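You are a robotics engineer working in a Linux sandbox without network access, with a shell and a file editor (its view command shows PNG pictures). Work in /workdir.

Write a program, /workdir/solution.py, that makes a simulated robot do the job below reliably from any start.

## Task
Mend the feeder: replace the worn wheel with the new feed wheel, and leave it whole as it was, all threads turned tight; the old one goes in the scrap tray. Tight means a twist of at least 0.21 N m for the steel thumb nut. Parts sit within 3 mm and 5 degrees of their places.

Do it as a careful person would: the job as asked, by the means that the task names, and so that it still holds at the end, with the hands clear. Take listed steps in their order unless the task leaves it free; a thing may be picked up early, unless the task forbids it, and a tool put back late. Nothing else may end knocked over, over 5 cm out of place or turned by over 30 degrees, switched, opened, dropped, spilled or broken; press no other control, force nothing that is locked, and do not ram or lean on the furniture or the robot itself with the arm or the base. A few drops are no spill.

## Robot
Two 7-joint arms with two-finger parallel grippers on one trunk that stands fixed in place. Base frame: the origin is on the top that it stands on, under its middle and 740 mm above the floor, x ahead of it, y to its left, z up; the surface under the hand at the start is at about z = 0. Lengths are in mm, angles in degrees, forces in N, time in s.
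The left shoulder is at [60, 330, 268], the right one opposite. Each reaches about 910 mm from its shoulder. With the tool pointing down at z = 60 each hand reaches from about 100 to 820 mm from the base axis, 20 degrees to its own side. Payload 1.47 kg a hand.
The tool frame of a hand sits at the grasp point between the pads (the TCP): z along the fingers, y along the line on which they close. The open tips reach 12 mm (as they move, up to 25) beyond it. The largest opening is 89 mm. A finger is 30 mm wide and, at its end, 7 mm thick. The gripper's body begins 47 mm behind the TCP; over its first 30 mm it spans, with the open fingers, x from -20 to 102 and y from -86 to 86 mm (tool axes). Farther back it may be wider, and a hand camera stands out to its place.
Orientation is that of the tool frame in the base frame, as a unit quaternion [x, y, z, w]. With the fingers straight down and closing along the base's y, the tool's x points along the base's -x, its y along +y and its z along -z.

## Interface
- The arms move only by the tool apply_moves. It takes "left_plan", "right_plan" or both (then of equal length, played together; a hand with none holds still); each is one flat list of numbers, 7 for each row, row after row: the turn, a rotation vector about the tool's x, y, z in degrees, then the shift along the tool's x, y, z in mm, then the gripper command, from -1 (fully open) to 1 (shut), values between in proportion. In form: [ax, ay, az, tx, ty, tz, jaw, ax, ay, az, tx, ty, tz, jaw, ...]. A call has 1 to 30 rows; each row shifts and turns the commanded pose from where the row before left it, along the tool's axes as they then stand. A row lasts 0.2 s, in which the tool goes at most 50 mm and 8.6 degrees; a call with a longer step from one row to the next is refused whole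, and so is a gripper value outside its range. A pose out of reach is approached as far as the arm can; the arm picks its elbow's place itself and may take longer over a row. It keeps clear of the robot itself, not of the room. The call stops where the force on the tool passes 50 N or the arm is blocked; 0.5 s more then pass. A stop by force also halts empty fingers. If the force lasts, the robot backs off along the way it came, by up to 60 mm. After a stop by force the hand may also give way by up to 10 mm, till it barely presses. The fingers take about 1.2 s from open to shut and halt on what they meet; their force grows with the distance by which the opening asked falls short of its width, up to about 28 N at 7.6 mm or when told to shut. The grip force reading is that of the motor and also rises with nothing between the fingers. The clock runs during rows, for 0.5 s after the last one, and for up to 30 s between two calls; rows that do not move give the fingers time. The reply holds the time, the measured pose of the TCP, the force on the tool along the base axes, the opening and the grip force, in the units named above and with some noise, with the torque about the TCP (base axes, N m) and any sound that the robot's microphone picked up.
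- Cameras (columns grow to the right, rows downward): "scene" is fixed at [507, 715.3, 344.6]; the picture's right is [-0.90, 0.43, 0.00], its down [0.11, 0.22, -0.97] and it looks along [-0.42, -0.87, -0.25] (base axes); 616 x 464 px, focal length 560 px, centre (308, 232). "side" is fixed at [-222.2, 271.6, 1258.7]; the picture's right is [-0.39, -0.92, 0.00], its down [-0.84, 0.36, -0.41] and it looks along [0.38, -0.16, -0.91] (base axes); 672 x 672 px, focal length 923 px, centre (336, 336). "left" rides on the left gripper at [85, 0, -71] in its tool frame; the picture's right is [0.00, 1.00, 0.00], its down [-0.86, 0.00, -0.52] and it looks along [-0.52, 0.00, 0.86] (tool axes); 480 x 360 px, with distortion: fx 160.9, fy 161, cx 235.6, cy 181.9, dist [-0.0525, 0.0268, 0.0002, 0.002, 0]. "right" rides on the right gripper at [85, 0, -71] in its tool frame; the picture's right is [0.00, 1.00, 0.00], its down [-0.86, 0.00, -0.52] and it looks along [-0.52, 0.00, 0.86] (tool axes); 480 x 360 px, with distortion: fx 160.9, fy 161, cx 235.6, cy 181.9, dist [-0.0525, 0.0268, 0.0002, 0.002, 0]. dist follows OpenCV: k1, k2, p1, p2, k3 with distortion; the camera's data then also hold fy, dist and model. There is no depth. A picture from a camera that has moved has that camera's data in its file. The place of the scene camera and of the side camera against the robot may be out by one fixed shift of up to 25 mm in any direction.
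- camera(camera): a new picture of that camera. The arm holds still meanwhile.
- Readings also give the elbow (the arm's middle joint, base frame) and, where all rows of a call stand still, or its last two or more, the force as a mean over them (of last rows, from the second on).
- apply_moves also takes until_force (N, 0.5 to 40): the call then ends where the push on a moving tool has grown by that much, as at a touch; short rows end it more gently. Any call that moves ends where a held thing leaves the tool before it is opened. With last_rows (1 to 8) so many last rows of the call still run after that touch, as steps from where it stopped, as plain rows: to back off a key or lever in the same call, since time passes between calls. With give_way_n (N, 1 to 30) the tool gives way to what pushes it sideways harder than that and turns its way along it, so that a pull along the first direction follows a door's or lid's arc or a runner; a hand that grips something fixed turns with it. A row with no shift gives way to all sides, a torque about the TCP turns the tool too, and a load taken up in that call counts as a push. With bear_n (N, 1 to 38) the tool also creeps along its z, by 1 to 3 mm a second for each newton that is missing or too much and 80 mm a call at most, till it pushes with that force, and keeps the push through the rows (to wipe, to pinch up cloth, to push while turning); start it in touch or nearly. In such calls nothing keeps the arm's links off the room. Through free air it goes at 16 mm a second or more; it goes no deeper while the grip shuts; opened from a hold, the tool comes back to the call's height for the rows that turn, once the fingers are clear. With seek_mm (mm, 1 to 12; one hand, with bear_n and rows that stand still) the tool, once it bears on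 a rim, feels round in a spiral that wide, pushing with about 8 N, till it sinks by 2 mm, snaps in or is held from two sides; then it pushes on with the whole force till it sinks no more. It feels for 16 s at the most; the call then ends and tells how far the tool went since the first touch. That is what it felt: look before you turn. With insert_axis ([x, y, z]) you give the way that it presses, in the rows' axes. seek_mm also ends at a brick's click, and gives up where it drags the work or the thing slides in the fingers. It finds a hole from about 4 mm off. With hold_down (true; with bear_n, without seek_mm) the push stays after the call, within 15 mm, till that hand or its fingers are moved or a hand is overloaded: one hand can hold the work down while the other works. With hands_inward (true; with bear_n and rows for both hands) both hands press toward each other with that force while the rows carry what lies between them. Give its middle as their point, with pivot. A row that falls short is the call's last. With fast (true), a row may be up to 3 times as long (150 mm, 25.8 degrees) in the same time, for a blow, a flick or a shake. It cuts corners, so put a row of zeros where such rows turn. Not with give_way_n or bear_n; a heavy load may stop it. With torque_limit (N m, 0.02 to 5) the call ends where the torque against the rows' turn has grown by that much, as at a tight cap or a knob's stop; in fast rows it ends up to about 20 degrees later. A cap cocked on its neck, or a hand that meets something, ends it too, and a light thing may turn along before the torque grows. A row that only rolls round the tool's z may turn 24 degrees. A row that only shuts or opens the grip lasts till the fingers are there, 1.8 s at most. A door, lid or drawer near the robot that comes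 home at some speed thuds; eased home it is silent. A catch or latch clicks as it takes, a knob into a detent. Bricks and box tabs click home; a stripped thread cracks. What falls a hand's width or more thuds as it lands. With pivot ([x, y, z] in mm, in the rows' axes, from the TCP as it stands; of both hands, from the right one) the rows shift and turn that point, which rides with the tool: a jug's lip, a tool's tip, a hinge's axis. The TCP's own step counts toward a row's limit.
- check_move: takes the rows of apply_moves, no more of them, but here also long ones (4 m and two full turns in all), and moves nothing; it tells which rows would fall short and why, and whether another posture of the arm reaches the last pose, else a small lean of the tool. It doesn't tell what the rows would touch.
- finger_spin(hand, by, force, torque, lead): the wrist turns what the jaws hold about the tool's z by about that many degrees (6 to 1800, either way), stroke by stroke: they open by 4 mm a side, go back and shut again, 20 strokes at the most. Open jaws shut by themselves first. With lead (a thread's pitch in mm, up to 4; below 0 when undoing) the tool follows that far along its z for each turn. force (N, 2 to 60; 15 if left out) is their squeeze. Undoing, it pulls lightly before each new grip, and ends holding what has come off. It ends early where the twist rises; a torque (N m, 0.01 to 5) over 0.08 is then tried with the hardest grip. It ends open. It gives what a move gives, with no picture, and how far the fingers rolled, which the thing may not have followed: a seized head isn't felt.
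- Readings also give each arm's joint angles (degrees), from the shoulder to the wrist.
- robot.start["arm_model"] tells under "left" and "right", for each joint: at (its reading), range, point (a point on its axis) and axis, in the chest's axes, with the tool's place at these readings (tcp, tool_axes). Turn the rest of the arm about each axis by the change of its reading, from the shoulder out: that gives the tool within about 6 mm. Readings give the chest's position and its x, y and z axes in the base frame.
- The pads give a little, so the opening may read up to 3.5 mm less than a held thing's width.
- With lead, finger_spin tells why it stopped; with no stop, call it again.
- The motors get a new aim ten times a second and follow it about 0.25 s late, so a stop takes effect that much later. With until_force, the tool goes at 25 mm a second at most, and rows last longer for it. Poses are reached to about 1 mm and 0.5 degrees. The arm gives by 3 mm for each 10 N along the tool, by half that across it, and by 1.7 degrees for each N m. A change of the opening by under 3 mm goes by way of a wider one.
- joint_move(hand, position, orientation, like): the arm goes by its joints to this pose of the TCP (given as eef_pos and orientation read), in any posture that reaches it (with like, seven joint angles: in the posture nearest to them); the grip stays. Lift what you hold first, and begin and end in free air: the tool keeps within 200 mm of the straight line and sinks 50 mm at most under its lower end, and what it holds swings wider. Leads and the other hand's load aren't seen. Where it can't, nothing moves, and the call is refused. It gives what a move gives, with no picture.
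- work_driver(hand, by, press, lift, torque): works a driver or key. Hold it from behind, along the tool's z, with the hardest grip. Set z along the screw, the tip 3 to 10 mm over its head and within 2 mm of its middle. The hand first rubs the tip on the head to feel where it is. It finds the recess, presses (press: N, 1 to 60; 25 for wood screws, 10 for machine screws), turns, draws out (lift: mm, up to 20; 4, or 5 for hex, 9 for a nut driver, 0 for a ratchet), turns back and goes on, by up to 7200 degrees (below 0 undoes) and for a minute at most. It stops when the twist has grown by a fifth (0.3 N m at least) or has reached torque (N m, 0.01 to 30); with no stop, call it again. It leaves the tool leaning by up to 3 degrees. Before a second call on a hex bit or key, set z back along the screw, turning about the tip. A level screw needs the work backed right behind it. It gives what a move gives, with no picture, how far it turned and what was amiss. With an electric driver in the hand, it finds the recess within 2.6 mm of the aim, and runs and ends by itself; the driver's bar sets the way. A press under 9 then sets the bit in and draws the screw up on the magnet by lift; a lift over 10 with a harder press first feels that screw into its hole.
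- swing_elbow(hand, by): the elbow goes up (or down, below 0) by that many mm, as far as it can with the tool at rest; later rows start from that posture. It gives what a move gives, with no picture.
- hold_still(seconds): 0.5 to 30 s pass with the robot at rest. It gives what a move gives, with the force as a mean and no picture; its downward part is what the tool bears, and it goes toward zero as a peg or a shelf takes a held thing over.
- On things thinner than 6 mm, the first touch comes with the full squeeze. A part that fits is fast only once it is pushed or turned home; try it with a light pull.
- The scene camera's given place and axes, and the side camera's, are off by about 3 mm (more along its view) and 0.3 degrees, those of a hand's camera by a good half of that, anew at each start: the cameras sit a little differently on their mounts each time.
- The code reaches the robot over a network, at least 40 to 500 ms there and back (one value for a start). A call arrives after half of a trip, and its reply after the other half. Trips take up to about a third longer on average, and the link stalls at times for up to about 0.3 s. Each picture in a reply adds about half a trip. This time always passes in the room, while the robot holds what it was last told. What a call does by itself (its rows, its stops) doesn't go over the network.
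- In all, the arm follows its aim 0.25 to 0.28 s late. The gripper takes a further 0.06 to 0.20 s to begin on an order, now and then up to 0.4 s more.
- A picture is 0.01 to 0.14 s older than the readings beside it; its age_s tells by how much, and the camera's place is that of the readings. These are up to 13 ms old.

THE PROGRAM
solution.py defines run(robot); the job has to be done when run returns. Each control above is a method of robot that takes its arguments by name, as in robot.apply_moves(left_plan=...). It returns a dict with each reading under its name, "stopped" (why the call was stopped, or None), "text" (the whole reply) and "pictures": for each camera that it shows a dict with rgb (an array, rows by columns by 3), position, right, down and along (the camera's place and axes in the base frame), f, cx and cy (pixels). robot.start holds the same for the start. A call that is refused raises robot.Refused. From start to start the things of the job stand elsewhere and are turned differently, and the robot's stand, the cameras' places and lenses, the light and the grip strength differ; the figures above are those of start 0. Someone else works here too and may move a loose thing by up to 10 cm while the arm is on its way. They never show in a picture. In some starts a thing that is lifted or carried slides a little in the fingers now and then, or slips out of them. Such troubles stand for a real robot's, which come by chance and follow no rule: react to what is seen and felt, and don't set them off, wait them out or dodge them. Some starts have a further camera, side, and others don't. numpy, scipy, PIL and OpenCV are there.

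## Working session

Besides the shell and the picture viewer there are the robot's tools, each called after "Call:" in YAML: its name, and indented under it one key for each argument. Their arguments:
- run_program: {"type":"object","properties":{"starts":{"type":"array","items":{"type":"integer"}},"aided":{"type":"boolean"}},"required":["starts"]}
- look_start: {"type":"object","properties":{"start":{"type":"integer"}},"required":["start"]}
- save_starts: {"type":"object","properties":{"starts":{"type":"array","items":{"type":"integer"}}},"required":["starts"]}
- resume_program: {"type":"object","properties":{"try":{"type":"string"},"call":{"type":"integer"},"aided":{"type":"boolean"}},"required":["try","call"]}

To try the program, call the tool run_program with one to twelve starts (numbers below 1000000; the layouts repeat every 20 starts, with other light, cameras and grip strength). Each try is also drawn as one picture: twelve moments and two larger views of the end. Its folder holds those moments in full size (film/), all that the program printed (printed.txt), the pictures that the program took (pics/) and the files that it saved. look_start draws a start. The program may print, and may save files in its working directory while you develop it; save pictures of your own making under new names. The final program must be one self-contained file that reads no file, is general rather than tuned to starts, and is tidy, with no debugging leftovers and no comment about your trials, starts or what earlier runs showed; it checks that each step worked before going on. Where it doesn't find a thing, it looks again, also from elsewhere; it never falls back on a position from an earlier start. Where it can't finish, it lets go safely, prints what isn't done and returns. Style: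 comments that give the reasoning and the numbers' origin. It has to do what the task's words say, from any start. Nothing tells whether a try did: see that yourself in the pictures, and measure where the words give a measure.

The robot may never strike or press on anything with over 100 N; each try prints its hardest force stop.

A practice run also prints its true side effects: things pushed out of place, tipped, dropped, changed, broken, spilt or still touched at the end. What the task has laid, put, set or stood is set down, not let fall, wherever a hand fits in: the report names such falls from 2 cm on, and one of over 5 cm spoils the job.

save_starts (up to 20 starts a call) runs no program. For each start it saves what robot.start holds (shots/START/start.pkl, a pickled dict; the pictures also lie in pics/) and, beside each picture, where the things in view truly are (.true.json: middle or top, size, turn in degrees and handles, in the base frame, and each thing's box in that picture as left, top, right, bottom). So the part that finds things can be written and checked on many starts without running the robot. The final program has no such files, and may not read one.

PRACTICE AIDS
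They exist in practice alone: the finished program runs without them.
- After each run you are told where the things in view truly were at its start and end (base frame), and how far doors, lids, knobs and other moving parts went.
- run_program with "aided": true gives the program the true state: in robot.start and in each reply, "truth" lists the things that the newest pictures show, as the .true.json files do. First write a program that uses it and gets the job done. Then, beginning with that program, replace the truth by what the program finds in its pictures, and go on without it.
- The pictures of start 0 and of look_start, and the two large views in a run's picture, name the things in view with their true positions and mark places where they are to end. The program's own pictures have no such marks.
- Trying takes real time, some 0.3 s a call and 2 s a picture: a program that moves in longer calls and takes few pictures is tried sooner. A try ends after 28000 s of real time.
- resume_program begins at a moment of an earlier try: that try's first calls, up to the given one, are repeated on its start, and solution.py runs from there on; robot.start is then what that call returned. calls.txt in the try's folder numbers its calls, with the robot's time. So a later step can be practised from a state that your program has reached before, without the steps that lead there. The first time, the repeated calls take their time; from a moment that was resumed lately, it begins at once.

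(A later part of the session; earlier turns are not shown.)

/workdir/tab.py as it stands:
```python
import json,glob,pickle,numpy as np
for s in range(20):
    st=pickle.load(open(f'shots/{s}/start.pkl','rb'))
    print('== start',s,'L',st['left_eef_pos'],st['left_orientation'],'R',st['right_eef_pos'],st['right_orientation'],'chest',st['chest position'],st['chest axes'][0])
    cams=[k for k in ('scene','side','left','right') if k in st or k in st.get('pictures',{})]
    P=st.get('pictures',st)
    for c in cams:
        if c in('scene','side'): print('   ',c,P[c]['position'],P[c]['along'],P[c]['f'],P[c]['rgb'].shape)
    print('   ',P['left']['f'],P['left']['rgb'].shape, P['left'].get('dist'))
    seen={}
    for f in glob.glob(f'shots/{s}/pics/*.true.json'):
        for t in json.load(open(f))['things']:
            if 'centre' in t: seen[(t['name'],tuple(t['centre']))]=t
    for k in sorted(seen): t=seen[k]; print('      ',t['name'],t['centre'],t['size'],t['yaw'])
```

```bash
cd /workdir; cat src/d_job.py
```

```text
# --------------------------------------------------------------------------------------- the job

CELL = 5.   # of the map of the table


def over(place, heading, lean, z):
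    """The point at height z from which the fingers point at a place."""
    fingers = tool_axes(heading, lean)[:, 2]
    return place + fingers * (z - place[2]) / fingers[2]


class Job:
    def __init__(self, robot):
        self.robot = robot
        self.arm = Arm(robot, 'left')
        self.mount = np.zeros(6)
        self.cells = grid(np.arange(-200, 700, CELL), np.arange(-500, 760, CELL))
        self.bare = np.zeros(self.cells.shape[:2], bool)   # where the mat has been seen
        self.feeder = self.feeder_yaw = self.tray = self.tray_yaw = None
        self.offset = self.held_yaw = None   # of the held part's underside from the TCP, at heading 0
        self.nuts = [Part('thumb nut', 'black', 14, 16, (23, 30), 38, 29, (*stud, 89)) for stud in STUDS]
        self.cover = Part('cover', 'yellow', 103, 4, (8.5, 16), 30, 33, (0, 0, 84))
        self.collar = Part('collar', 'brass', 11, 17, (18, 24), 36, 29, (*SHAFT, 66))
        self.worn = Part('worn wheel', 'brown', 26, 18, (47, 54), 64, 25, (*SHAFT, 48))
        self.wheel = Part('feed wheel', 'orange', 26, 18, (47, 54), 66, 25, (*SHAFT, 48), 'loose')
        self.parts = [*self.nuts, self.cover, self.collar, self.worn, self.wheel]

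    def on_feeder(self, point):
        return self.feeder + turned(point[:2], self.feeder_yaw)

    # ---- looking

    def look(self):
        view = View(self.robot.camera(camera='left')['pictures']['left'], self.mount)
        sharp = np.linalg.norm(self.cells - view.place[:2], axis=-1) < 2 * view.place[2]
        self.bare |= sharp & coloured(view.colours(self.cells, 0), 'mat')
        return view

    def look_at(self, xy, z=TRAVEL_Z, twist=0.):
        xy = self.arm.clear_of_robot(np.asarray(xy, float))
        self.arm.travel([*xy, z], self.arm.outward(xy) + twist)
        return self.look()

    def overviews(self):
        """Pictures from high up, from one place after another, that together show the whole table."""
        self.arm.set_opening(89)
        for x, y, twist in ((290, 100, 45), (230, 200, -52), (300, -120, 20), (260, 420, -20),
                            (380, 100, -90), (200, 30, 100)):
            yield self.look_at((x, y), OVERVIEW_Z, twist)

    def see(self, part, view, reach):
        """Note where a loose part lies, if this picture shows it within reach of where it was."""
        near = view.place[:2] if part.xy is None else part.xy
        if part is self.cover:
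            pose = spot_cover(view, part, 0, near)
        else:
            # The two nuts look alike, so one that lies where the other was left is the other.
            twins = [p.xy for p in self.nuts if p is not part and part in self.nuts and p.state == 'loose']
            poses = [p for p in spot_round(view, part, 0, near, reach)
                     if all(np.linalg.norm(p[:2] - xy) > 10 for xy in twins)]
            pose = poses[0] if poses else None
        if pose is not None:
            part.xy, part.floor = pose[:2], 0.
            part.yaw += wrap(pose[3] - part.yaw, {'yellow': 360, 'orange': 60}.get(part.colour, 1e-9))
        return pose is not None

    def see_tray(self, view):
        """Note where the tray stands; returns whether this picture shows all of it."""
        seen = spot_tray(view, view.place[:2])
        if seen and (seen[2] or self.tray is None):
            self.tray, self.tray_yaw = seen[:2]
        return bool(seen and seen[2])

    def search(self, name, last, seen_in):
        """Look for a thing from over its last place, then from higher up, then all over the table."""
        self.arm.set_opening(89 if self.arm.load is None else 0)
        if last is not None:
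            for z, twist in ((TRAVEL_Z, 0), (OVERVIEW_Z, 60), (OVERVIEW_Z, -60)):
                if seen_in(self.look_at(last, z, twist)):
                    return
        if not any(seen_in(view) for view in self.overviews()):
            raise Mishap(f'the {name} is nowhere to be seen')

    def find(self, part):
        self.search(part.name, part.xy, lambda view: self.see(part, view, 400))

    def survey(self):
        """Find the feeder, the new wheel and the tray, and how the camera sits on the hand."""
        views, pose = [], None
        for view in self.overviews():
            views.append(view)
            self.see(self.wheel, view, 450)
            self.see_tray(view)
            if pose is None:
                pose = spot_cover(view, self.cover, self.cover.seat[2], view.place[:2])
            if len(views) > 1 and not any(x is None for x in (pose, self.wheel.xy, self.tray)):
                break
        else:
            raise Mishap('the feeder, the new wheel or the tray is nowhere to be seen')
        # The camera's place is given only to 2 mm, and the fits have half a millimetre of play.
        # Its error turns with the hand while the cover stays, so views from all round part the two.
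        self.arm.set_opening(50)
        for twist in (-110, 0, 110):
            heading = self.arm.outward(pose) + twist
            self.arm.travel([*(pose[:2] - turned((50, 0), heading)), TRAVEL_Z], heading)
            views.append(self.look())
        pose, found, mount = fit_part(views[:2] + views[-3:], self.cover, pose, (5, 5, 0, 2, 0, 0), True)
        if found < .4:
            raise Mishap('the views of the cover do not agree')
        self.feeder, self.feeder_yaw, self.mount = pose[:2], pose[3], mount

    # ---- finding room for the hand

    def heights(self, but=None):
        """How high things stand in each cell of the map, leaving out one part."""
        # Where the mat was never seen stands something unknown, such as the leaflet. It is taken
        # to rise twice as steeply as that does, which is 1.4 mm for each mm.
        top = np.minimum(300, 3 * CELL * distance_transform_edt(~self.bare))
        x, y = np.moveaxis(turned(self.cells - self.tray, -self.tray_yaw), -1, 0)
        outside = np.maximum(np.abs(x) - TRAY_SIZE[0] / 2, np.abs(y) - TRAY_SIZE[1] / 2)
        top[outside < 8] = 0
        top[(outside > -7) & (outside < 1)] = TRAY_RIM
        for part in self.parts:
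            if part.state in ('loose', 'scrapped') and part.xy is not None:
                distance = np.linalg.norm(self.cells - part.xy, axis=-1)
                if part is but:
                    top[(distance < part.radius + 8) & ((outside > 1) | (outside < -7))] = 0
                else:
                    top[distance < part.radius + 1] = part.floor + max(part.height, 18)
        x, y = np.moveaxis(turned(self.cells - self.feeder, -self.feeder_yaw), -1, 0)
        for x0, x1, half, z in FEEDER_BLOCKS:
            top[(x > x0) & (x < x1) & (np.abs(y) < half)] = z
        return top

    def choose(self, options, part):
        """Of some poses (cost, place, heading, lean), the best with room for the hand that the arm reaches."""
        top = self.heights(part)
        things = at_height(self.cells, top)[top > 0]
        ranked = []
        for cost, place, heading, lean in options:
            twist = abs(self.arm.twist(place, heading))
            if twist > WRIST_SWING + 10:
                continue
            near = things[np.linalg.norm(things[:, :2] - place[:2], axis=1) < 170]
            hand = hand_points(part.opening) @ tool_axes(heading, lean).T
            hand = np.vstack([hand + over(place, heading, lean, place[2] + up) for up in (0, 50)[:1 + bool(lean)]])
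            gaps = hand[:, None] - near
            gaps[..., 2] = np.maximum(gaps[..., 2], 0)
            room = np.linalg.norm(gaps, axis=-1).min(initial=100)
            if room > 4:
                ranked.append((cost + twist / 60 + max(0, 24 - room) / 4, place, heading, lean))
        for _, place, heading, lean in sorted(ranked, key=lambda option: option[0])[:60]:
            if self.arm.reaches([over(place, heading, lean, TRAVEL_Z), place], heading, lean):
                return place, heading, lean
        raise Mishap(f'the hand has no way to get there with the {part.name}')

    def parking_places(self, part):
        """Places on the bare mat with room for a part and the fingers round it, nearest first."""
        room = CELL * distance_transform_edt(self.heights(part) == 0)
        reach = np.linalg.norm(self.cells - self.arm.shoulder, axis=-1)
        # Within 210 mm of its column the arm can't point straight down at the table, and beyond
        # the feeder's motor stands the leaflet.
        good = (room > part.radius + (20 if part is self.cover else 45)) & (reach > 210) & (reach < 500) \
            & (np.linalg.norm(self.cells, axis=-1) > 220) & (self.cells[..., 0] < self.feeder[0] + 110) \
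            & (self.cells[..., 0] > 60)
        for xy, keep_off in ((self.tray, 130), (self.wheel.xy, 90 * (self.wheel.state == 'loose'))):
            good &= np.linalg.norm(self.cells - xy, axis=-1) > keep_off + part.radius
        places = self.cells[::3, ::3][good[::3, ::3]]
        return places[np.argsort(np.linalg.norm(places - self.feeder, axis=1))][:12]

    # ---- picking up and setting down

    def grip(self, part, underside):
        """Shut the fingers on a part whose underside has its middle at this point."""
        self.arm.jaws(0)
        if not self.arm.holds(part):
            self.arm.jaws(part.opening)
            raise Mishap(f'the fingers did not close on the {part.name}')
        away = underside - self.arm.place
        # Along the line on which they close, the fingers draw the part to their middle.
        self.offset = np.array([turned(away[:2], -self.arm.heading)[0], 0, away[2]])
        if part is self.cover:
            self.offset[1] = TAB[0] * np.sin(np.radians(self.arm.heading - part.yaw))
        self.held_yaw = part.yaw - self.arm.heading

    def carry(self, part):
        part.state, self.arm.load = 'held', part

    def hand_for(self, underside, heading):
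        """Where the TCP is when the held part's underside is at this point."""
        return np.asarray(underside, float) - np.r_[turned(self.offset[:2], heading), self.offset[2]]

    def grip_place(self, part, heading, lean):
        xy = part.xy + (turned(TAB, part.yaw) if part is self.cover else 0)
        # When the hand leans, a corner of the 30 mm wide fingers is their lowest point.
        tip, tilt = fingertip(part.width[1]), np.radians(lean)
        z = part.floor + part.grip_z - tip + tip * np.cos(tilt) + 15 * abs(np.sin(tilt))
        return np.r_[xy - 8 * tool_axes(heading, lean)[:2, 2], z]

    def suits(self, part, yaw, lean):
        """Whether a part can go on the feeder when it is held like this. Round the shaft the
        fingers have room only along the wire, so the hex has to lie square in the hand."""
        if part is self.cover:
            return abs(lean) < 3 and abs(wrap(yaw - 90)) < 10
        return abs(lean) < 3 and (part is not self.wheel or abs(wrap(yaw, 60)) < 7)

    def grips(self, part):
        for turn in (-90, 90) if part is self.cover else range(0, 360, 15):
            # Close by the arm's column a part can be reached only with the hand leaning.
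            for lean in (0, -30, -45, 30):
                heading = part.yaw + turn
                cost = abs(lean) / 5 + 8 * (not self.suits(part, -turn, lean))
                yield cost, self.grip_place(part, heading, lean), heading, lean

    def pick_up(self, part):
        """Take a loose part from the table. Someone may move it, so it is looked at twice on the way."""
        arm = self.arm
        for _ in range(6):
            place, heading, lean = self.choose(self.grips(part), part)
            xy, yaw = part.xy, part.yaw
            arm.set_opening(part.opening)
            arm.travel(over(place, heading, lean, TRAVEL_Z), heading, lean)
            if not self.see(part, self.look(), 160):
                self.find(part)
            elif np.linalg.norm(part.xy - xy) < 8 and abs(part.yaw - yaw) < 6:
                arm.move(over(place, heading, lean, place[2] + 50))
                if self.see(part, self.look(), 60) and np.linalg.norm(part.xy - xy) < 10:
                    break
        else:
            raise Mishap(f'the {part.name} is not where it was seen')
        heading += part.yaw - yaw
        place = self.grip_place(part, heading, lean)
        arm.settle(place + (0, 0, 20), heading, lean)
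        if arm.feel(place[2], 7, 3):
            raise Mishap(f'the fingers met something beside the {part.name}')
        arm.settle(place, heading, lean)
        self.grip(part, np.r_[part.xy, part.floor])
        self.carry(part)
        arm.move(arm.place + (0, 0, 12))

    def set_down(self, part, place, heading, lean):
        """Lower the held part till it bears, and let go."""
        arm = self.arm
        arm.move([over(place + (0, 0, 14), heading, lean, place[2] + 50), place + (0, 0, 14)], heading, lean)
        if not arm.feel(place[2] - 8, 3.5) or arm.place[2] > place[2] + 10:
            raise Mishap(f'the {part.name} did not come to bear where it should')
        underside = arm.place + np.r_[turned(self.offset[:2], arm.heading), self.offset[2]]
        part.xy, part.floor, part.yaw = underside[:2], place[2] + self.offset[2], arm.heading + self.held_yaw
        arm.jaws(part.opening)
        part.state = 'loose'
        arm.rise()

    def park(self, part):
        """Set the held part down on a free piece of the table."""
        lean = self.arm.lean * (abs(self.arm.lean) > 3)
        options = []
        for rank, xy in enumerate(self.parking_places(part)):
            for twist in range(-90, 91, 45):
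                heading = self.arm.outward(xy) + twist
                # The cover is best left so that the hand can take it the way it goes on.
                awkward = part is self.cover and abs(twist + self.held_yaw - 90) > 100 and \
                    abs(wrap(twist + self.held_yaw - 90)) > 100
                options.append((rank / 6 + 10 * awkward, self.hand_for([*xy, 0], heading), heading, lean))
        place, heading, lean = self.choose(options, part)
        self.arm.travel(over(place, heading, lean, TRAVEL_Z), heading, lean)
        self.set_down(part, place, heading, lean)

    def fetch(self, part):
        """Get a loose part into the hand, held as it has to go on the feeder."""
        for _ in range(3):
            if part.state == 'held':
                self.park(part)
            self.pick_up(part)
            if self.suits(part, self.held_yaw, self.arm.lean):
                return
        raise Mishap(f'the {part.name} cannot be gripped as it has to go on')

    # ---- taking the feeder apart

    def working_heading(self, part):
        """Fingers across the cover's handle, or along the wire at the shaft."""
        if part is self.cover:
            return self.feeder_yaw - 90
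        shaft = self.on_feeder(SHAFT)
        return min((self.feeder_yaw, self.feeder_yaw + 180), key=lambda h: abs(self.arm.twist(shaft, h)))

    def reach_round(self, part, place, heading):
        """Bring the open fingers down round a part that sits on the feeder."""
        arm = self.arm
        arm.set_opening(part.opening)
        arm.travel(place + (0, 0, 35), heading)
        arm.settle(place + (0, 0, 24), heading)
        if arm.feel(place[2], 7, 3):
            raise Mishap(f'the fingers met something beside the {part.name}')
        arm.settle(place, heading)

    def lift_off(self, part):
        part.xy, part.yaw, part.floor = self.on_feeder(part.seat), self.feeder_yaw, part.seat[2]
        heading = self.working_heading(part)
        self.reach_round(part, self.grip_place(part, heading, 0), heading)
        self.grip(part, np.r_[part.xy, part.floor])
        self.carry(part)
        # It is free once its underside is over the studs, which end at 97 mm.
        if self.arm.feel(100 + part.grip_z, 12, 4):
            self.arm.feel(part.floor + part.grip_z, 4)
            self.arm.jaws(part.opening)
            part.state = 'seated'
            raise Mishap(f'the {part.name} sticks')

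    def stroke(self, nut, turns, direction):
        """Turn a nut that stands so many turns over its seat by one swing of the wrist, clockwise
        for direction 1. The fingers stay shut. Returns the turns made before it went stiff."""
        arm = self.arm
        stud = self.on_feeder(nut.seat)
        start = arm.outward(stud) + direction * WRIST_SWING
        place = np.r_[stud, nut.seat[2] + nut.grip_z + THREAD_PITCH * turns]
        if np.linalg.norm(arm.place - place) > 8:
            self.reach_round(nut, place, start)
        else:
            arm.jaws(nut.opening - 2)
            arm.play(arm.roll(arm.twist(stud, arm.heading) - direction * WRIST_SWING))
            arm.settle(place, start, tolerance=.6)
        self.grip(nut, place - (0, 0, nut.grip_z))
        swing = 2 * WRIST_SWING * direction
        # A free nut takes next to no twist, and the reading's noise is 0.03 N m.
        stiff = arm.play(arm.roll(swing, sink=THREAD_PITCH * swing / 360), torque_limit=.15)
        return abs(arm.twist(stud, arm.heading) - direction * WRIST_SWING) / 360, bool(stiff)

    def unscrew(self, nut):
        arm = self.arm
        for _ in range(24):
            turns, stiff = self.stroke(nut, nut.turns, -1)
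            if stiff:
                # The pads slide over its knurls till they meet one squarely, which breaks it loose.
                arm.play(arm.roll(arm.twist(arm.place, arm.heading) - WRIST_SWING - 1, 12))
            else:
                nut.turns = min(nut.turns + turns, THREAD_TURNS + .5)
            # Near the thread's end a light pull after each stroke tells when it is off.
            if nut.turns > THREAD_TURNS - 1.6 and not arm.feel(arm.place[2] + 6, 3.5, 1) and arm.holds(nut):
                nut.xy = arm.place[:2]
                self.carry(nut)
                return
        raise Mishap('the thumb nut does not come off')

    def take_off(self, part):
        if part.state == 'seated':
            self.unscrew(part) if part in self.nuts else self.lift_off(part)
        if part.state == 'held':
            self.park(part)
        if not self.see(part, self.look(), 60):
            self.find(part)

    def in_tray(self, part):
        """Whether the picture from here shows the part lying in the tray."""
        view = self.look()
        self.see_tray(view)
        for pose in spot_round(view, part, TRAY_FLOOR, self.tray, 90):
            if np.all(np.abs(turned(pose[:2] - self.tray, -self.tray_yaw)) < np.array(TRAY_SIZE) / 2 - 20):
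                part.xy, part.floor = pose[:2], TRAY_FLOOR
                return True
        return False

    def scrap(self, part):
        arm = self.arm
        if part.state == 'seated':
            self.lift_off(part)
        elif part.state == 'loose':
            self.find(part)
            self.pick_up(part)
        lean = arm.lean * (abs(arm.lean) > 3)
        for _ in range(5):
            tray = self.tray
            options = [(np.hypot(*shift) / 12, self.hand_for([*(tray + turned(shift, self.tray_yaw)), TRAY_FLOOR], h),
                        h, lean) for shift in ((0, 0), (0, 20), (0, -20), (12, 0), (-12, 0))
                       for h in self.tray_yaw + np.arange(0, 360, 30)]
            place, heading, lean = self.choose(options, part)
            arm.travel(over(place, heading, lean, TRAVEL_Z), heading, lean)
            if not self.see_tray(self.look()):
                self.search('scrap tray', tray, self.see_tray)
            elif np.linalg.norm(self.tray - tray) < 8:
                break
        else:
            raise Mishap('the tray is not where it was seen')
        self.set_down(part, place, heading, lean)
        if not self.in_tray(part):
            raise Mishap('the worn wheel is not seen in the tray')
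        part.state = 'scrapped'

    # ---- putting it together

    def measure_in_hand(self, part):
        """See how the wheel or the cover lies in the fingers, since it may have slid on the way."""
        arm, view = self.arm, self.look()
        heading = arm.heading
        top = arm.place + np.r_[turned(self.offset[:2], heading), self.offset[2] + part.height]
        guess = np.r_[top, heading + self.held_yaw, 0, 0]
        pose, found, _ = fit_part([view], part, guess, (3, 3, 3, 3 * (part is self.cover), 4, 4))
        if part is self.wheel:
            pose[3] = bore_yaw(view, pose)
        if found < .45 or np.hypot(*pose[4:]) > 3.5 or not self.suits(part, pose[3] - heading, 0):
            raise Mishap(f'the {part.name} has shifted in the fingers')
        away = pose[:3] - part.height * pose_axes(pose)[:, 2] - arm.place
        self.offset = np.r_[turned(away[:2], -heading), away[2]]
        self.held_yaw = pose[3] - heading

    def lower_onto_pin(self, part, heading, pin_top):
        """Bring the held part over its seat, with its underside just over the pin."""
        arm = self.arm
        place = self.hand_for([*self.on_feeder(part.seat), pin_top + 3], heading)
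        arm.settle(place + (0, 0, 10), heading)
        if not arm.feel(place[2], 4):
            arm.settle(place, heading)

    def put_on(self, part):
        arm = self.arm
        if part.state != 'seated':
            self.fetch(part)
            seat = np.r_[self.on_feeder(part.seat), part.seat[2]]
            heading = self.working_heading(part)
            arm.travel([*self.hand_for(seat, heading)[:2], TRAVEL_Z], heading)
            if part is not self.collar:
                self.measure_in_hand(part)
                heading += wrap(self.feeder_yaw - heading - self.held_yaw, 60 if part is self.wheel else 360)
            self.lower_onto_pin(part, heading, 97 if part is self.cover else 87)
            home = self.hand_for(seat, heading)[2]
            # A miss leaves the wheel 15 mm high (on the hex), the collar 21 (on the shaft), and the
            # cover 13 (on a stud) or 3 (on a shaft). In the last case the studs already guide it.
            play = 1.8 if part is self.cover else 8
            for _ in range(4):
                arm.feel(home - 6, 4)
                high = arm.place[2] - home
                if high < play:
                    break
                arm.seek(4 if high > 6 else 1.5)
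            if arm.place[2] - home > max(play, 6):
                raise Mishap(f'the {part.name} does not go on')
            arm.jaws(part.opening)
            part.state = 'seated'
            arm.rise()
        self.check_seated(part)

    def seated_pose(self, part, view):
        """The pose in which a picture shows a part on the feeder, less the pose of its seat."""
        seat = np.r_[self.on_feeder(part.seat), part.seat[2] + part.height, self.feeder_yaw, 0, 0]
        # A round part on its pin can be off only in height.
        doubt = (2, 2, 3, 2, 2, 2) if part is self.cover else (.3, .3, 5, 0, 0, 0)
        pose, found, _ = fit_part([view], part, seat, doubt)
        return pose - seat, found

    def check_seated(self, part):
        error, found = self.seated_pose(part, self.look())
        print('CHECK', part.name, error.round(2), round(found, 2))

    def start_thread(self, nut):
        """Set a nut on its stud and turn it till the thread has caught."""
        arm = self.arm
        self.fetch(nut)
        stud = self.on_feeder(nut.seat)
        heading = arm.outward(stud) + WRIST_SWING
        arm.travel([*stud, TRAVEL_Z], heading)
        for _ in range(3):
            self.lower_onto_pin(nut, heading, 97)
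            # The nut goes over the stud's tip by only a millimetre, so height alone doesn't tell
            # whether it is on; lower than that, it has passed beside the stud.
            if not arm.feel(self.hand_for([*stud, 92], heading)[2], 3.5, 1):
                break
            arm.seek(4)
            # The wrist swings about the TCP, which the stud has now drawn aside by the nut's offset.
            arm.load = None
            arm.play(arm.roll(2 * WRIST_SWING), bear_n=3)
            if arm.feel(arm.place[2] + 5, 3.5, 1):
                nut.state, nut.turns = 'seated', THREAD_TURNS - 2 * WRIST_SWING / 360
                return
            self.carry(nut)
            arm.move(arm.place + (0, 0, 10))
            arm.play(arm.roll(-2 * WRIST_SWING))
        raise Mishap('the thumb nut does not catch on its thread')

    def tighten(self, nut):
        """Roll the shut fingers on in small steps, and return the highest twist that the nut bore.

        Friction alone gives about 0.1 N m; the twist peaks for some 20 degrees in every 45, where
        the pads climb a knurl. Readings are noisy, so four in a row are averaged.
        """
        arm = self.arm
        stud = self.on_feeder(nut.seat)
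        arm.jaws(nut.opening - 2)
        arm.play(arm.roll(arm.twist(stud, arm.heading) - WRIST_SWING / 2 + 1e-3))
        place = np.r_[stud, nut.seat[2] + nut.grip_z - 1]
        arm.settle(place, arm.heading)
        self.grip(nut, place - (0, 0, nut.grip_z))
        twists = []
        for step in range(45):
            arm.play(arm.roll(3.5))
            twists.append(arm.read('wrist_torque')[2])
            best = np.convolve(twists, np.ones(4) / 4).max()
            if step >= 26 and best > TIGHT + .04:
                break
        print('TWISTS', np.round(twists, 2), best)
        return best

    def screw_on(self, nut):
        if nut.state != 'seated':
            self.start_thread(nut)
        for _ in range(16):
            turns, stiff = self.stroke(nut, max(nut.turns, 0), 1)
            nut.turns -= turns
            if stiff:
                break
        print('TURNS', nut.turns)
        if not stiff or nut.turns > 1.5:
            raise Mishap('the thumb nut does not run down to the cover')
        twist = self.tighten(nut)
        self.arm.jaws(nut.opening)
        self.arm.rise()
        if twist < TIGHT + .02:
            raise Mishap(f'the thumb nut bore only {twist:.2f} N m')
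        self.check_seated(nut)

    # ---- the whole

    def make_ready(self):
        right = Arm(self.robot, 'right')
        right.unfold(np.array([330., -560., OVERVIEW_Z + 30]), -40.)
        self.arm.unfold(np.array([290., 100., OVERVIEW_Z + 30]), 0.)

    def recover(self):
        """After a mishap, get the hand back into free air, knowing what it holds."""
        arm, part = self.arm, self.arm.load
        if part and not arm.holds(part):
            part.state, part.xy, part.floor, arm.load = 'loose', arm.place[:2], 0., None
        if arm.load is None and arm.jaw > .99:
            arm.jaws(max(30, arm.read('gripper_width') + 11))
        arm.rise()

    def steps(self):
        first, second = self.nuts
        return [('get the arms ready', self.make_ready),
                ('find the feeder, the new wheel and the tray', self.survey),
                ('take off the first thumb nut', lambda: self.take_off(first)),
                ('take off the second thumb nut', lambda: self.take_off(second)),
                ('take off the cover', lambda: self.take_off(self.cover)),
                ('take off the collar', lambda: self.take_off(self.collar)),
                ('lay the worn wheel in the tray', lambda: self.scrap(self.worn)),
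                ('put on the feed wheel', lambda: self.put_on(self.wheel)),
                ('put on the collar', lambda: self.put_on(self.collar)),
                ('put on the cover', lambda: self.put_on(self.cover)),
                ('screw on the first thumb nut', lambda: self.screw_on(first)),
                ('screw on the second thumb nut', lambda: self.screw_on(second))]

    def attempt(self, step, tries):
        for again in range(tries):
            try:
                if again:
                    self.recover()
                step()
                return True
            except (Mishap, self.robot.Refused) as trouble:
                print(f'Trouble: {trouble}.')
        return False

    def let_go(self):
        """Set down what is held, and take the hand clear."""
        if self.arm.load:
            self.park(self.arm.load)
        self.arm.rise()


def run(robot):
    job = Job(robot)
    steps = job.steps()
    for number, (_, step) in enumerate(steps):
        if not job.attempt(step, 5):
            job.attempt(lambda: (job.recover(), job.let_go()), 3)
            print('Not done: ' + '; '.join(name for name, _ in steps[number:]) + '.')
            return
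    print('The feeder is mended.')
```

```bash
cd /workdir; for s in 20 23 29 33; do echo "=== $s"; grep -E '^##' runs/014_start$s/log.txt | cut -c1-330; done; grep CHK runs/014_start23/log.txt | cut -c1-300 | awk '{$1="";print}' | sort | uniq -c | sort -rn | head -20
```

```text
=== 20
## Trouble: the collar slipped out of the fingers.
## CHECK feed wheel [ 0.28  0.01 -0.29 -0.    0.    0.  ] 0.79
## CHECK collar [ 0.03  0.12  3.98 -0.    0.   -0.  ] 0.38
## CHECK cover [-0.44 -0.3  -0.68 -0.06 -0.07  0.79] 0.8
## TURNS 0.39782438440463475
## TWISTS [ 0.12  0.1   0.06 -0.17  0.29  0.33  0.39  0.5   0.63  0.62  0.29  0.42  0.34  0.35  0.34  0.18  0.19  0.1   0.09  0.   -0.04  0.27  0.47  0.46  0.44  0.43  0.33] 0.535
## CHECK thumb nut [ 0.11  0.03 -1.66 -0.   -0.   -0.  ] 0.96
## TURNS 0.44789789707370953
## TWISTS [ 0.06  0.37  0.46  0.54  0.3   0.37  0.37  0.37  0.33  0.3   0.19  0.16  0.13  0.06 -0.03 -0.05  0.11  0.44  0.47  0.39  0.35  0.28  0.29  0.26  0.14  0.12  0.04] 0.41750000000000004
## CHECK thumb nut [ 0.11  0.07 -1.52  0.   -0.   -0.  ] 0.98
## The feeder is mended.
=== 23
## Trouble: the hand has no way to get there with the worn wheel.
## Trouble: the hand has no way to get there with the worn wheel.
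## Trouble: the hand has no way to get there with the worn wheel.
## Trouble: the hand has no way to get there with the worn wheel.
## Trouble: the hand has no way to get there with the worn wheel.
## Trouble: the hand has no way to get there with the worn wheel.
## Trouble: the hand has no way to get there with the worn wheel.
## Trouble: the hand has no way to get there with the worn wheel.
## Not done: lay the worn wheel in the tray; put on the feed wheel; put on the collar; put on the cover; screw on the first thumb nut; screw on the second thumb nut.
=== 29
## CHECK feed wheel [ 0.3   0.31  1.   -0.    0.    0.  ] 0.8
## CHECK collar [ 0.03  0.01  4.55 -0.   -0.   -0.  ] 0.31
## CHECK cover [-0.37 -0.86 -0.6   0.24  0.06  0.76] 0.8
## TURNS 0.43213366313847335
## TWISTS [ 0.03  0.06  0.08  0.09  0.09  0.14  0.17  0.29  0.32  0.4   0.44  0.43  0.37  0.36  0.24  0.28  0.19  0.16  0.14  0.04  0.   -0.02 -0.08  0.23  0.5   0.38  0.38] 0.41000000000000003
## CHECK thumb nut [ 0.06  0.09 -1.27 -0.   -0.   -0.  ] 0.94
## TURNS 0.22289081272426625
## TWISTS [ 0.07  0.1   0.18  0.15  0.19  0.3   0.39  0.44  0.6   0.39  0.37  0.31  0.15  0.24  0.21  0.1   0.06  0.04 -0.03 -0.18  0.16  0.52  0.37  0.35  0.34  0.24  0.23] 0.45500000000000007
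## CHECK thumb nut [-0.09  0.01 -0.97 -0.   -0.   -0.  ] 0.96
## The feeder is mended.
=== 33
## Trouble: the hand has no way to get there with the worn wheel.
## Trouble: the hand has no way to get there with the worn wheel.
## Trouble: the hand has no way to get there with the worn wheel.
## Trouble: the hand has no way to get there with the worn wheel.
## Trouble: the hand has no way to get there with the worn wheel.
## Not done: lay the worn wheel in the tray; put on the feed wheel; put on the collar; put on the cover; screw on the first thumb nut; screw on the second thumb nut.
      4  scrap>choose>reaches CHK left hand would fall short: row 7, 8, 9 (row 7: the arm would meet the other arm; short by 57.0 mm and 5.0 degrees; no clear posture reaches the last pose from here; it does with the tool turned by [1
      4  scrap>choose>reaches CHK left hand would fall short: row 7, 8, 9 (row 7: the arm would meet the other arm; short by 37.0 mm and 6.0 degrees; no clear posture reaches the last pose from here; it does with the tool turned by [-
      4  scrap>choose>reaches CHK left hand would fall short: row 6, 7, 8, 9 (row 6: the arm would meet the other arm; short by 8.0 mm and 1.0 degrees; no clear posture reaches the last pose from here; it does with the tool turned by
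      4  scrap>choose>reaches CHK left hand would fall short: row 6, 7, 8, 9 (row 6: the arm would meet the other arm; short by 4.0 mm and 0.0 degrees; no clear posture reaches the last pose from here; it does with the tool turned by
      4  scrap>choose>reaches CHK left hand would fall short: row 6, 7, 8, 9 (row 6: the arm would meet the other arm; short by 11.0 mm and 1.0 degrees; no clear posture reaches the last pose from here; it does with the tool turned by
      1  scrap>choose>reaches CHK left hand would fall short: row 7, 8, 9, 10 (row 7: the arm would meet the other arm; short by 8.0 mm and 0.0 degrees; no clear posture reaches the last pose from here; it does with the tool turned by
      1  scrap>choose>reaches CHK left hand would fall short: row 7, 8, 9, 10 (row 7: the arm would meet the other arm; short by 3.0 mm and 0.0 degrees; no clear posture reaches the last pose from here; it does with the tool turned by
      1  scrap>choose>reaches CHK left hand would fall short: row 7, 8, 9, 10 (row 7: the arm would meet the other arm; short by 14.0 mm and 1.0 degrees; no clear posture reaches the last pose from here; it does with the tool turned b
      1  scrap>choose>reaches CHK left hand would fall short: row 7, 8, 9, 10 (row 7: the arm would meet the other arm; short by 10.0 mm and 1.0 degrees; no clear posture reaches the last pose from here; it does with the tool turned b
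      1  scrap>choose>reaches CHK left hand would fall short: row 7, 8, 9 (row 7: the arm would meet the other arm; short by 38.0 mm and 5.0 degrees; no clear posture reaches the last pose from here; it does with the tool turned by [-
```

```bash
cd /workdir; grep CHK runs/014_start33/log.txt | cut -c1-300 | head -30; ls runs/014_start33 | head -50 | tr '\n' ' '; python3 tab.py | head -80
```

```text
227 scrap>choose>reaches CHK left hand would fall short: row 7, 8, 9 (row 7: the arm would meet the other arm; short by 29.0 mm and 1.0 degrees; no clear posture reaches the last pose from here; it does with the tool turned by [2
228 scrap>choose>reaches CHK left hand would fall short: row 7, 8, 9 (row 7: the arm would meet the other arm; short by 19.0 mm and 2.0 degrees; no clear posture reaches the last pose from here; it does with the tool turned by [-
229 scrap>choose>reaches CHK left hand would fall short: row 7, 8, 9 (row 7: the arm would meet the other arm; short by 12.0 mm and 1.0 degrees; no clear posture reaches the last pose from here; it does with the tool turned by [-
230 scrap>choose>reaches CHK left hand would fall short: row 7, 8, 9 (row 7: the arm would meet the other arm; short by 25.0 mm and 3.0 degrees; no clear posture reaches the last pose from here; it does with the tool turned by [-
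231 scrap>choose>reaches CHK left hand would fall short: row 7, 8, 9 (row 7: the arm would meet the other arm; short by 30.0 mm and 3.0 degrees; no clear posture reaches the last pose from here; it does with the tool turned by [-
232 scrap>choose>reaches CHK left hand would fall short: row 7, 8, 9 (row 7: the arm would meet the other arm; short by 48.0 mm and 13.0 degrees; another posture of the arm reaches the last pose)
233 scrap>choose>reaches CHK left hand would fall short: row 7, 8, 9, 10, 11 (row 7: the arm would meet the other arm; short by 7.0 mm and 3.0 degrees; no clear posture reaches the last pose from here; it does with the tool turne
234 scrap>choose>reaches CHK left hand would fall short: row 7, 8, 9 (row 7: the arm would meet the other arm; short by 38.0 mm and 4.0 degrees; no clear posture reaches the last pose from here; it does with the tool turned by [-
235 scrap>choose>reaches CHK left hand would fall short: row 7, 8, 9 (row 7: the arm would meet the other arm; short by 13.0 mm and 2.0 degrees; another posture of the arm reaches the last pose)
236 scrap>choose>reaches CHK left hand would fall short: row 7, 8, 9 (row 7: the arm would meet the other arm; short by 39.0 mm and 1.0 degrees; no clear posture reaches the last pose from here; it does with the tool turned by [2
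237 scrap>choose>reaches CHK left hand would fall short: row 7, 8, 9 (row 7: the arm would meet the other arm; short by 19.0 mm and 1.0 degrees; no clear posture reaches the last pose from here; it does with the tool turned by [2
238 scrap>choose>reaches CHK left hand would fall short: row 7, 8, 9 (row 7: the arm would meet the other arm; short by 44.0 mm and 2.0 degrees; no clear posture reaches the last pose from here; it does with the tool turned by [-
239 scrap>choose>reaches CHK left hand would fall short: row 10, 11, 12, 13 (row 10: the arm would meet the other arm; short by 5.0 mm and 3.0 degrees; no clear posture reaches the last pose from here; it does with the tool turne
241 scrap>choose>reaches CHK left hand would fall short: row 6, 7, 8 (row 6: the arm would meet the other arm; short by 31.0 mm and 1.0 degrees; no clear posture reaches the last pose from here; it does with the tool turned by [2
242 scrap>choose>reaches CHK left hand would fall short: row 6, 7, 8 (row 6: the arm would meet the other arm; short by 20.0 mm and 3.0 degrees; no clear posture reaches the last pose from here; it does with the tool turned by [-
243 scrap>choose>reaches CHK left hand would fall short: row 6, 7, 8 (row 6: the arm would meet the other arm; short by 12.0 mm and 2.0 degrees; no clear posture reaches the last pose from here; it does with the tool turned by [-
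244 scrap>choose>reaches CHK left hand would fall short: row 6, 7, 8 (row 6: the arm would meet the other arm; short by 25.0 mm and 4.0 degrees; no clear posture reaches the last pose from here; it does with the tool turned by [-
245 scrap>choose>reaches CHK left hand would fall short: row 6, 7, 8 (row 6: the arm would meet the other arm; short by 31.0 mm and 3.0 degrees; no clear posture reaches the last pose from here; it does with the tool turned by [-
246 scrap>choose>reaches CHK left hand would fall short: row 6, 7, 8 (row 6: the arm would meet the other arm; short by 47.0 mm and 13.0 degrees; another posture of the arm reaches the last pose)
247 scrap>choose>reaches CHK left hand would fall short: row 7, 8, 9, 10, 11 (row 7: the arm would meet the other arm; short by 16.0 mm and 7.0 degrees; no clear posture reaches the last pose from here; it does with the tool turn
248 scrap>choose>reaches CHK left hand would fall short: row 6, 7, 8 (row 6: the arm would meet the other arm; short by 40.0 mm and 6.0 degrees; no clear posture reaches the last pose from here; it does with the tool turned by [-
249 scrap>choose>reaches CHK left hand would fall short: row 6, 7, 8 (row 6: the arm would meet the other arm; short by 14.0 mm and 3.0 degrees; another posture of the arm reaches the last pose)
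250 scrap>choose>reaches CHK left hand would fall short: row 6, 7, 8 (row 6: the arm would meet the other arm; short by 40.0 mm and 1.0 degrees; no clear posture reaches the last pose from here; it does with the tool turned by [2
251 scrap>choose>reaches CHK left hand would fall short: row 6, 7, 8 (row 6: the arm would meet the other arm; short by 20.0 mm and 1.0 degrees; no clear posture reaches the last pose from here; it does with the tool turned by [2
252 scrap>choose>reaches CHK left hand would fall short: row 6, 7, 8 (row 6: the arm would meet the other arm; short by 44.0 mm and 2.0 degrees; no clear posture reaches the last pose from here; it does with the tool turned by [-
253 scrap>choose>reaches CHK left hand would fall short: row 11, 12, 13, 14 (row 11: the arm would meet the other arm; short by 11.0 mm and 6.0 degrees; no clear posture reaches the last pose from here; it does with the tool turn
254 scrap>choose>reaches CHK left hand would fall short: row 6, 7, 8 (row 6: the arm would meet the other arm; short by 31.0 mm and 1.0 degrees; no clear posture reaches the last pose from here; it does with the tool turned by [2
255 scrap>choose>reaches CHK left hand would fall short: row 6, 7, 8 (row 6: the arm would meet the other arm; short by 20.0 mm and 3.0 degrees; no clear posture reaches the last pose from here; it does with the tool turned by [-
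256 scrap>choose>reaches CHK left hand would fall short: row 6, 7, 8 (row 6: the arm would meet the other arm; short by 12.0 mm and 2.0 degrees; no clear posture reaches the last pose from here; it does with the tool turned by [-
257 scrap>choose>reaches CHK left hand would fall short: row 6, 7, 8 (row 6: the arm would meet the other arm; short by 25.0 mm and 4.0 degrees; no clear posture reaches the last pose from here; it does with the tool turned by [-
calls.txt end.pkl film film.png log.txt p001.pkl p002.pkl p003.pkl p004.pkl p005.pkl p006.pkl p007.pkl p008.pkl p009.pkl pics printed.txt solution.py == start 0 L [313.1, 234.9, 376.1] [-0.001, 1.0, 0.0, 0.0] R [389.1, -43.3, 315.9] [0.0, 1.0, 0.0, 0.0] chest [0.1, 0.1, 268.0] [1.0, 0.0004, 0.0]
    scene [507.  715.3 344.6] [-0.4201 -0.8738 -0.2451] 560.5 (464, 616, 3)
    side [-222.2  271.6 1258.7] [ 0.3814 -0.1635 -0.9098] 923.2 (672, 672, 3)
    160.9 (360, 480, 3) [-0.0525  0.0268  0.0002  0.002   0.    ]
       brass collar [223.0, 130.0, 75.0] [22.0, 22.0, 17.0] -90.0
       feed wheel [303.0, 8.0, 9.0] [52.0, 52.0, 18.0] -126.0
       feeder cover [193.0, 130.0, 98.0] [180.0, 98.0, 27.0] -90.0
       leaflet [493.0, 121.0, 133.0] [420.0, 193.0, 265.0] -86.0
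       pinch roller [223.0, 130.0, 57.0] [52.0, 52.0, 18.0] -90.0
       scrap tray [258.0, -168.0, 14.0] [130.0, 110.0, 28.0] -69.0
       steel thumb nut [162.0, 58.0, 97.0] [28.0, 28.0, 16.0] -90.0
       steel thumb nut [162.0, 202.0, 97.0] [28.0, 28.0, 16.0] -90.0
       worn wheel [170.0, 130.0, 57.0] [52.0, 52.0, 18.0] -90.0
== start 1 L [436.4, 486.6, 369.5] [0.0, 1.0, 0.0, 0.0] R [462.0, -22.0, 338.3] [0.0, 1.0, 0.0, 0.0] chest [-0.0, 0.0, 267.9] [1.0, 0.0, 0.0]
    scene [  220.9 -1038.8   438.5] [ 0.0628  0.9691 -0.2386] 637.4 (464, 616, 3)
    side [  14.9   44.6 1038.2] [ 0.3317  0.1106 -0.9369] 775.0 (672, 672, 3)
    160.9 (360, 480, 3) [-0.0525  0.0268  0.0002  0.002   0.    ]
       feed wheel [161.0, 31.0, 9.0] [52.0, 52.0, 18.0] -168.0
       feeder cover [293.0, 180.0, 98.0] [180.0, 98.0, 27.0] -90.0
       leaflet [539.0, 251.0, 133.0] [420.0, 193.0, 265.0] -81.0
       pinch roller [323.0, 180.0, 57.0] [52.0, 52.0, 18.0] -90.0
       scrap tray [401.0, -95.0, 14.0] [130.0, 110.0, 28.0] -76.0
       steel thumb nut [262.0, 108.0, 97.0] [28.0, 28.0, 16.0] -90.0
       steel thumb nut [262.0, 252.0, 97.0] [28.0, 28.0, 16.0] -90.0
       worn wheel [270.0, 180.0, 57.0] [52.0, 52.0, 18.0] -90.0
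== start 2 L [438.2, 392.0, 309.8] [0.0, 1.0, 0.0, 0.0] R [462.7, 5.9, 319.4] [0.0, 1.0, 0.0, 0.0] chest [-0.0, -0.1, 268.0] [1.0, 0.0004, 0.0]
    scene [ 265.9 -707.5  533.1] [-0.221   0.8582 -0.4633] 561.2 (464, 616, 3)
    side [-110.   -23.6 1017.4] [ 0.2909  0.0911 -0.9524] 601.1 (672, 672, 3)
    160.9 (360, 480, 3) [-0.0525  0.0268  0.0002  0.002   0.    ]
       feed wheel [151.0, -26.0, 9.0] [52.0, 52.0, 18.0] 170.0
       feeder cover [193.0, 130.0, 98.0] [180.0, 98.0, 27.0] -90.0
       leaflet [456.0, 86.0, 133.0] [420.0, 193.0, 265.0] -74.0
       pinch roller [223.0, 130.0, 57.0] [52.0, 52.0, 18.0] -90.0
       steel thumb nut [162.0, 58.0, 97.0] [28.0, 28.0, 16.0] -90.0
       steel thumb nut [162.0, 202.0, 97.0] [28.0, 28.0, 16.0] -90.0
       worn wheel [170.0, 130.0, 57.0] [52.0, 52.0, 18.0] -90.0
== start 3 L [438.2, 499.5, 375.0] [0.0, 1.0, 0.0, 0.0] R [433.7, -330.1, 357.0] [0.0, 1.0, 0.0, 0.0] chest [0.0, 0.1, 268.0] [1.0, 0.0, 0.0]
    scene [  428.1 -1155.9   510.9] [-0.2323  0.926  -0.2975] 637.4 (464, 616, 3)
    side [-165.  -378.8  981.2] [ 0.3294  0.5156 -0.791 ] 658.8 (672, 672, 3)
    160.9 (360, 480, 3) [-0.0525  0.0268  0.0002  0.002   0.    ]
       feed wheel [136.0, -68.0, 9.0] [52.0, 52.0, 18.0] 161.0
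       feeder cover [143.0, 130.0, 98.0] [180.0, 98.0, 27.0] -90.0
       pinch roller [173.0, 130.0, 57.0] [52.0, 52.0, 18.0] -90.0
       scrap tray [178.0, -239.0, 14.0] [130.0, 110.0, 28.0] -87.0
       steel thumb nut [112.0, 58.0, 97.0] [28.0, 28.0, 16.0] -90.0
       steel thumb nut [112.0, 202.0, 97.0] [28.0, 28.0, 16.0] -90.0
       worn wheel [120.0, 130.0, 57.0] [52.0, 52.0, 18.0] -90.0
== start 4 L [349.3, 303.8, 376.2] [0.0, 1.0, 0.0, 0.0] R [532.3, -33.9, 292.0] [0.0, 1.0, 0.0, 0.0] chest [-0.2, 0.0, 268.1] [1.0, 0.0, 0.0]
    scene [-672.5 -476.9  397.8] [ 0.8469  0.496  -0.1917] 637.4 (464, 616, 3)
    side [ 51.7 170.9 924.6] [ 0.3011 -0.139  -0.9434] 755.8 (672, 672, 3)
    160.9 (360, 480, 3) [-0.0525  0.0268  0.0002  0.002   0.    ]
       brass collar [270.0, 130.0, 75.0] [22.0, 22.0, 17.0] -90.0
       feed wheel [134.0, 77.0, 9.0] [52.0, 52.0, 18.0] 125.0
       feeder cover [293.0, 130.0, 98.0] [180.0, 98.0, 27.0] -90.0
       leaflet [525.0, 117.0, 133.0] [420.0, 193.0, 265.0] -107.0
       pinch roller [323.0, 130.0, 57.0] [52.0, 52.0, 18.0] -90.0
       scrap tray [271.0, -101.0, 14.0] [130.0, 110.0, 28.0] -82.0
       steel thumb nut [262.0, 58.0, 97.0] [28.0, 28.0, 16.0] -90.0
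       steel thumb nut [262.0, 202.0, 97.0] [28.0, 28.0, 16.0] -90.0
       worn wheel [270.0, 130.0, 57.0] [52.0, 52.0, 18.0] -90.0
== start 5 L [395.5, 348.9, 300.3] [0.0, 1.0, 0.0, 0.001] R [380.4, -93.0, 320.9] [0.0, 1.0, 0.0, 0.0] chest [-0.0, -0.1, 268.0] [1.0, 0.0004, 0.0]
    scene [  225.5 -1047.3   445.2] [ 0.0392  0.9663 -0.2546] 637.4 (464, 616, 3)
    side [  31.  -106.3  945.4] [ 0.2622  0.1308 -0.9561] 900.8 (672, 672, 3)
    160.9 (360, 480, 3) [-0.0525  0.0268  0.0002  0.002   0.    ]
       feed wheel [155.0, 8.0, 9.0] [52.0, 52.0, 18.0] 61.0
       feeder cover [293.0, 130.0, 98.0] [180.0, 98.0, 27.0] -90.0
       leaflet [553.0, 225.0, 133.0] [420.0, 193.0, 265.0] -75.0
       pinch roller [323.0, 130.0, 57.0] [52.0, 52.0, 18.0] -90.0
       scrap tray [321.0, -140.0, 14.0] [130.0, 110.0, 28.0] -164.0
       steel thumb nut [262.0, 58.0, 97.0] [28.0, 28.0, 16.0] -90.0
       steel thumb nut [262.0, 202.0, 97.0] [28.0, 28.0, 16.0] -90.0
       worn wheel [270.0, 130.0, 57.0] [52.0, 52.0, 18.0] -90.0
== start 6 L [440.6, 496.7, 340.5] [0.0, 1.0, 0.0, 0.0] R [319.0, 31.5, 367.8] [0.0, 1.0, 0.0, 0.0] chest [-0.1, -0.2, 267.9] [1.0, 0.0, 0.0]
    scene [ 346.3 -698.1  433.9] [-0.1649  0.9159 -0.3659] 535.7 (464, 616, 3)
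    side [ -14.6  190.1 1064.7] [ 0.1819 -0.1308 -0.9746] 750.5 (672, 672, 3)
    160.9 (360, 480, 3) [-0.0525  0.0268  0.0002  0.002   0.    ]
       feed wheel [77.0, 218.0, 9.0] [52.0, 52.0, 18.0] -60.0
       feeder cover [243.0, 180.0, 98.0] [180.0, 98.0, 27.0] -90.0
       leaflet [524.0, 127.0, 133.0] [420.0, 193.0, 265.0] -91.0
       pinch roller [273.0, 180.0, 57.0] [52.0, 52.0, 18.0] -90.0Traceback (most recent call last):
  File "/workdir/tab.py", line 14, in <module>
    for k in sorted(seen): t=seen[k]; print('      ',t['name'],t['centre'],t['size'],t['yaw'])
                                      ~~~~~^^^^^^^^^^^^^^^^^^^^^^^^^^^^^^^^^^^^^^^^^^^^^^^^^^^
BrokenPipeError: [Errno 32] Broken pipe
```

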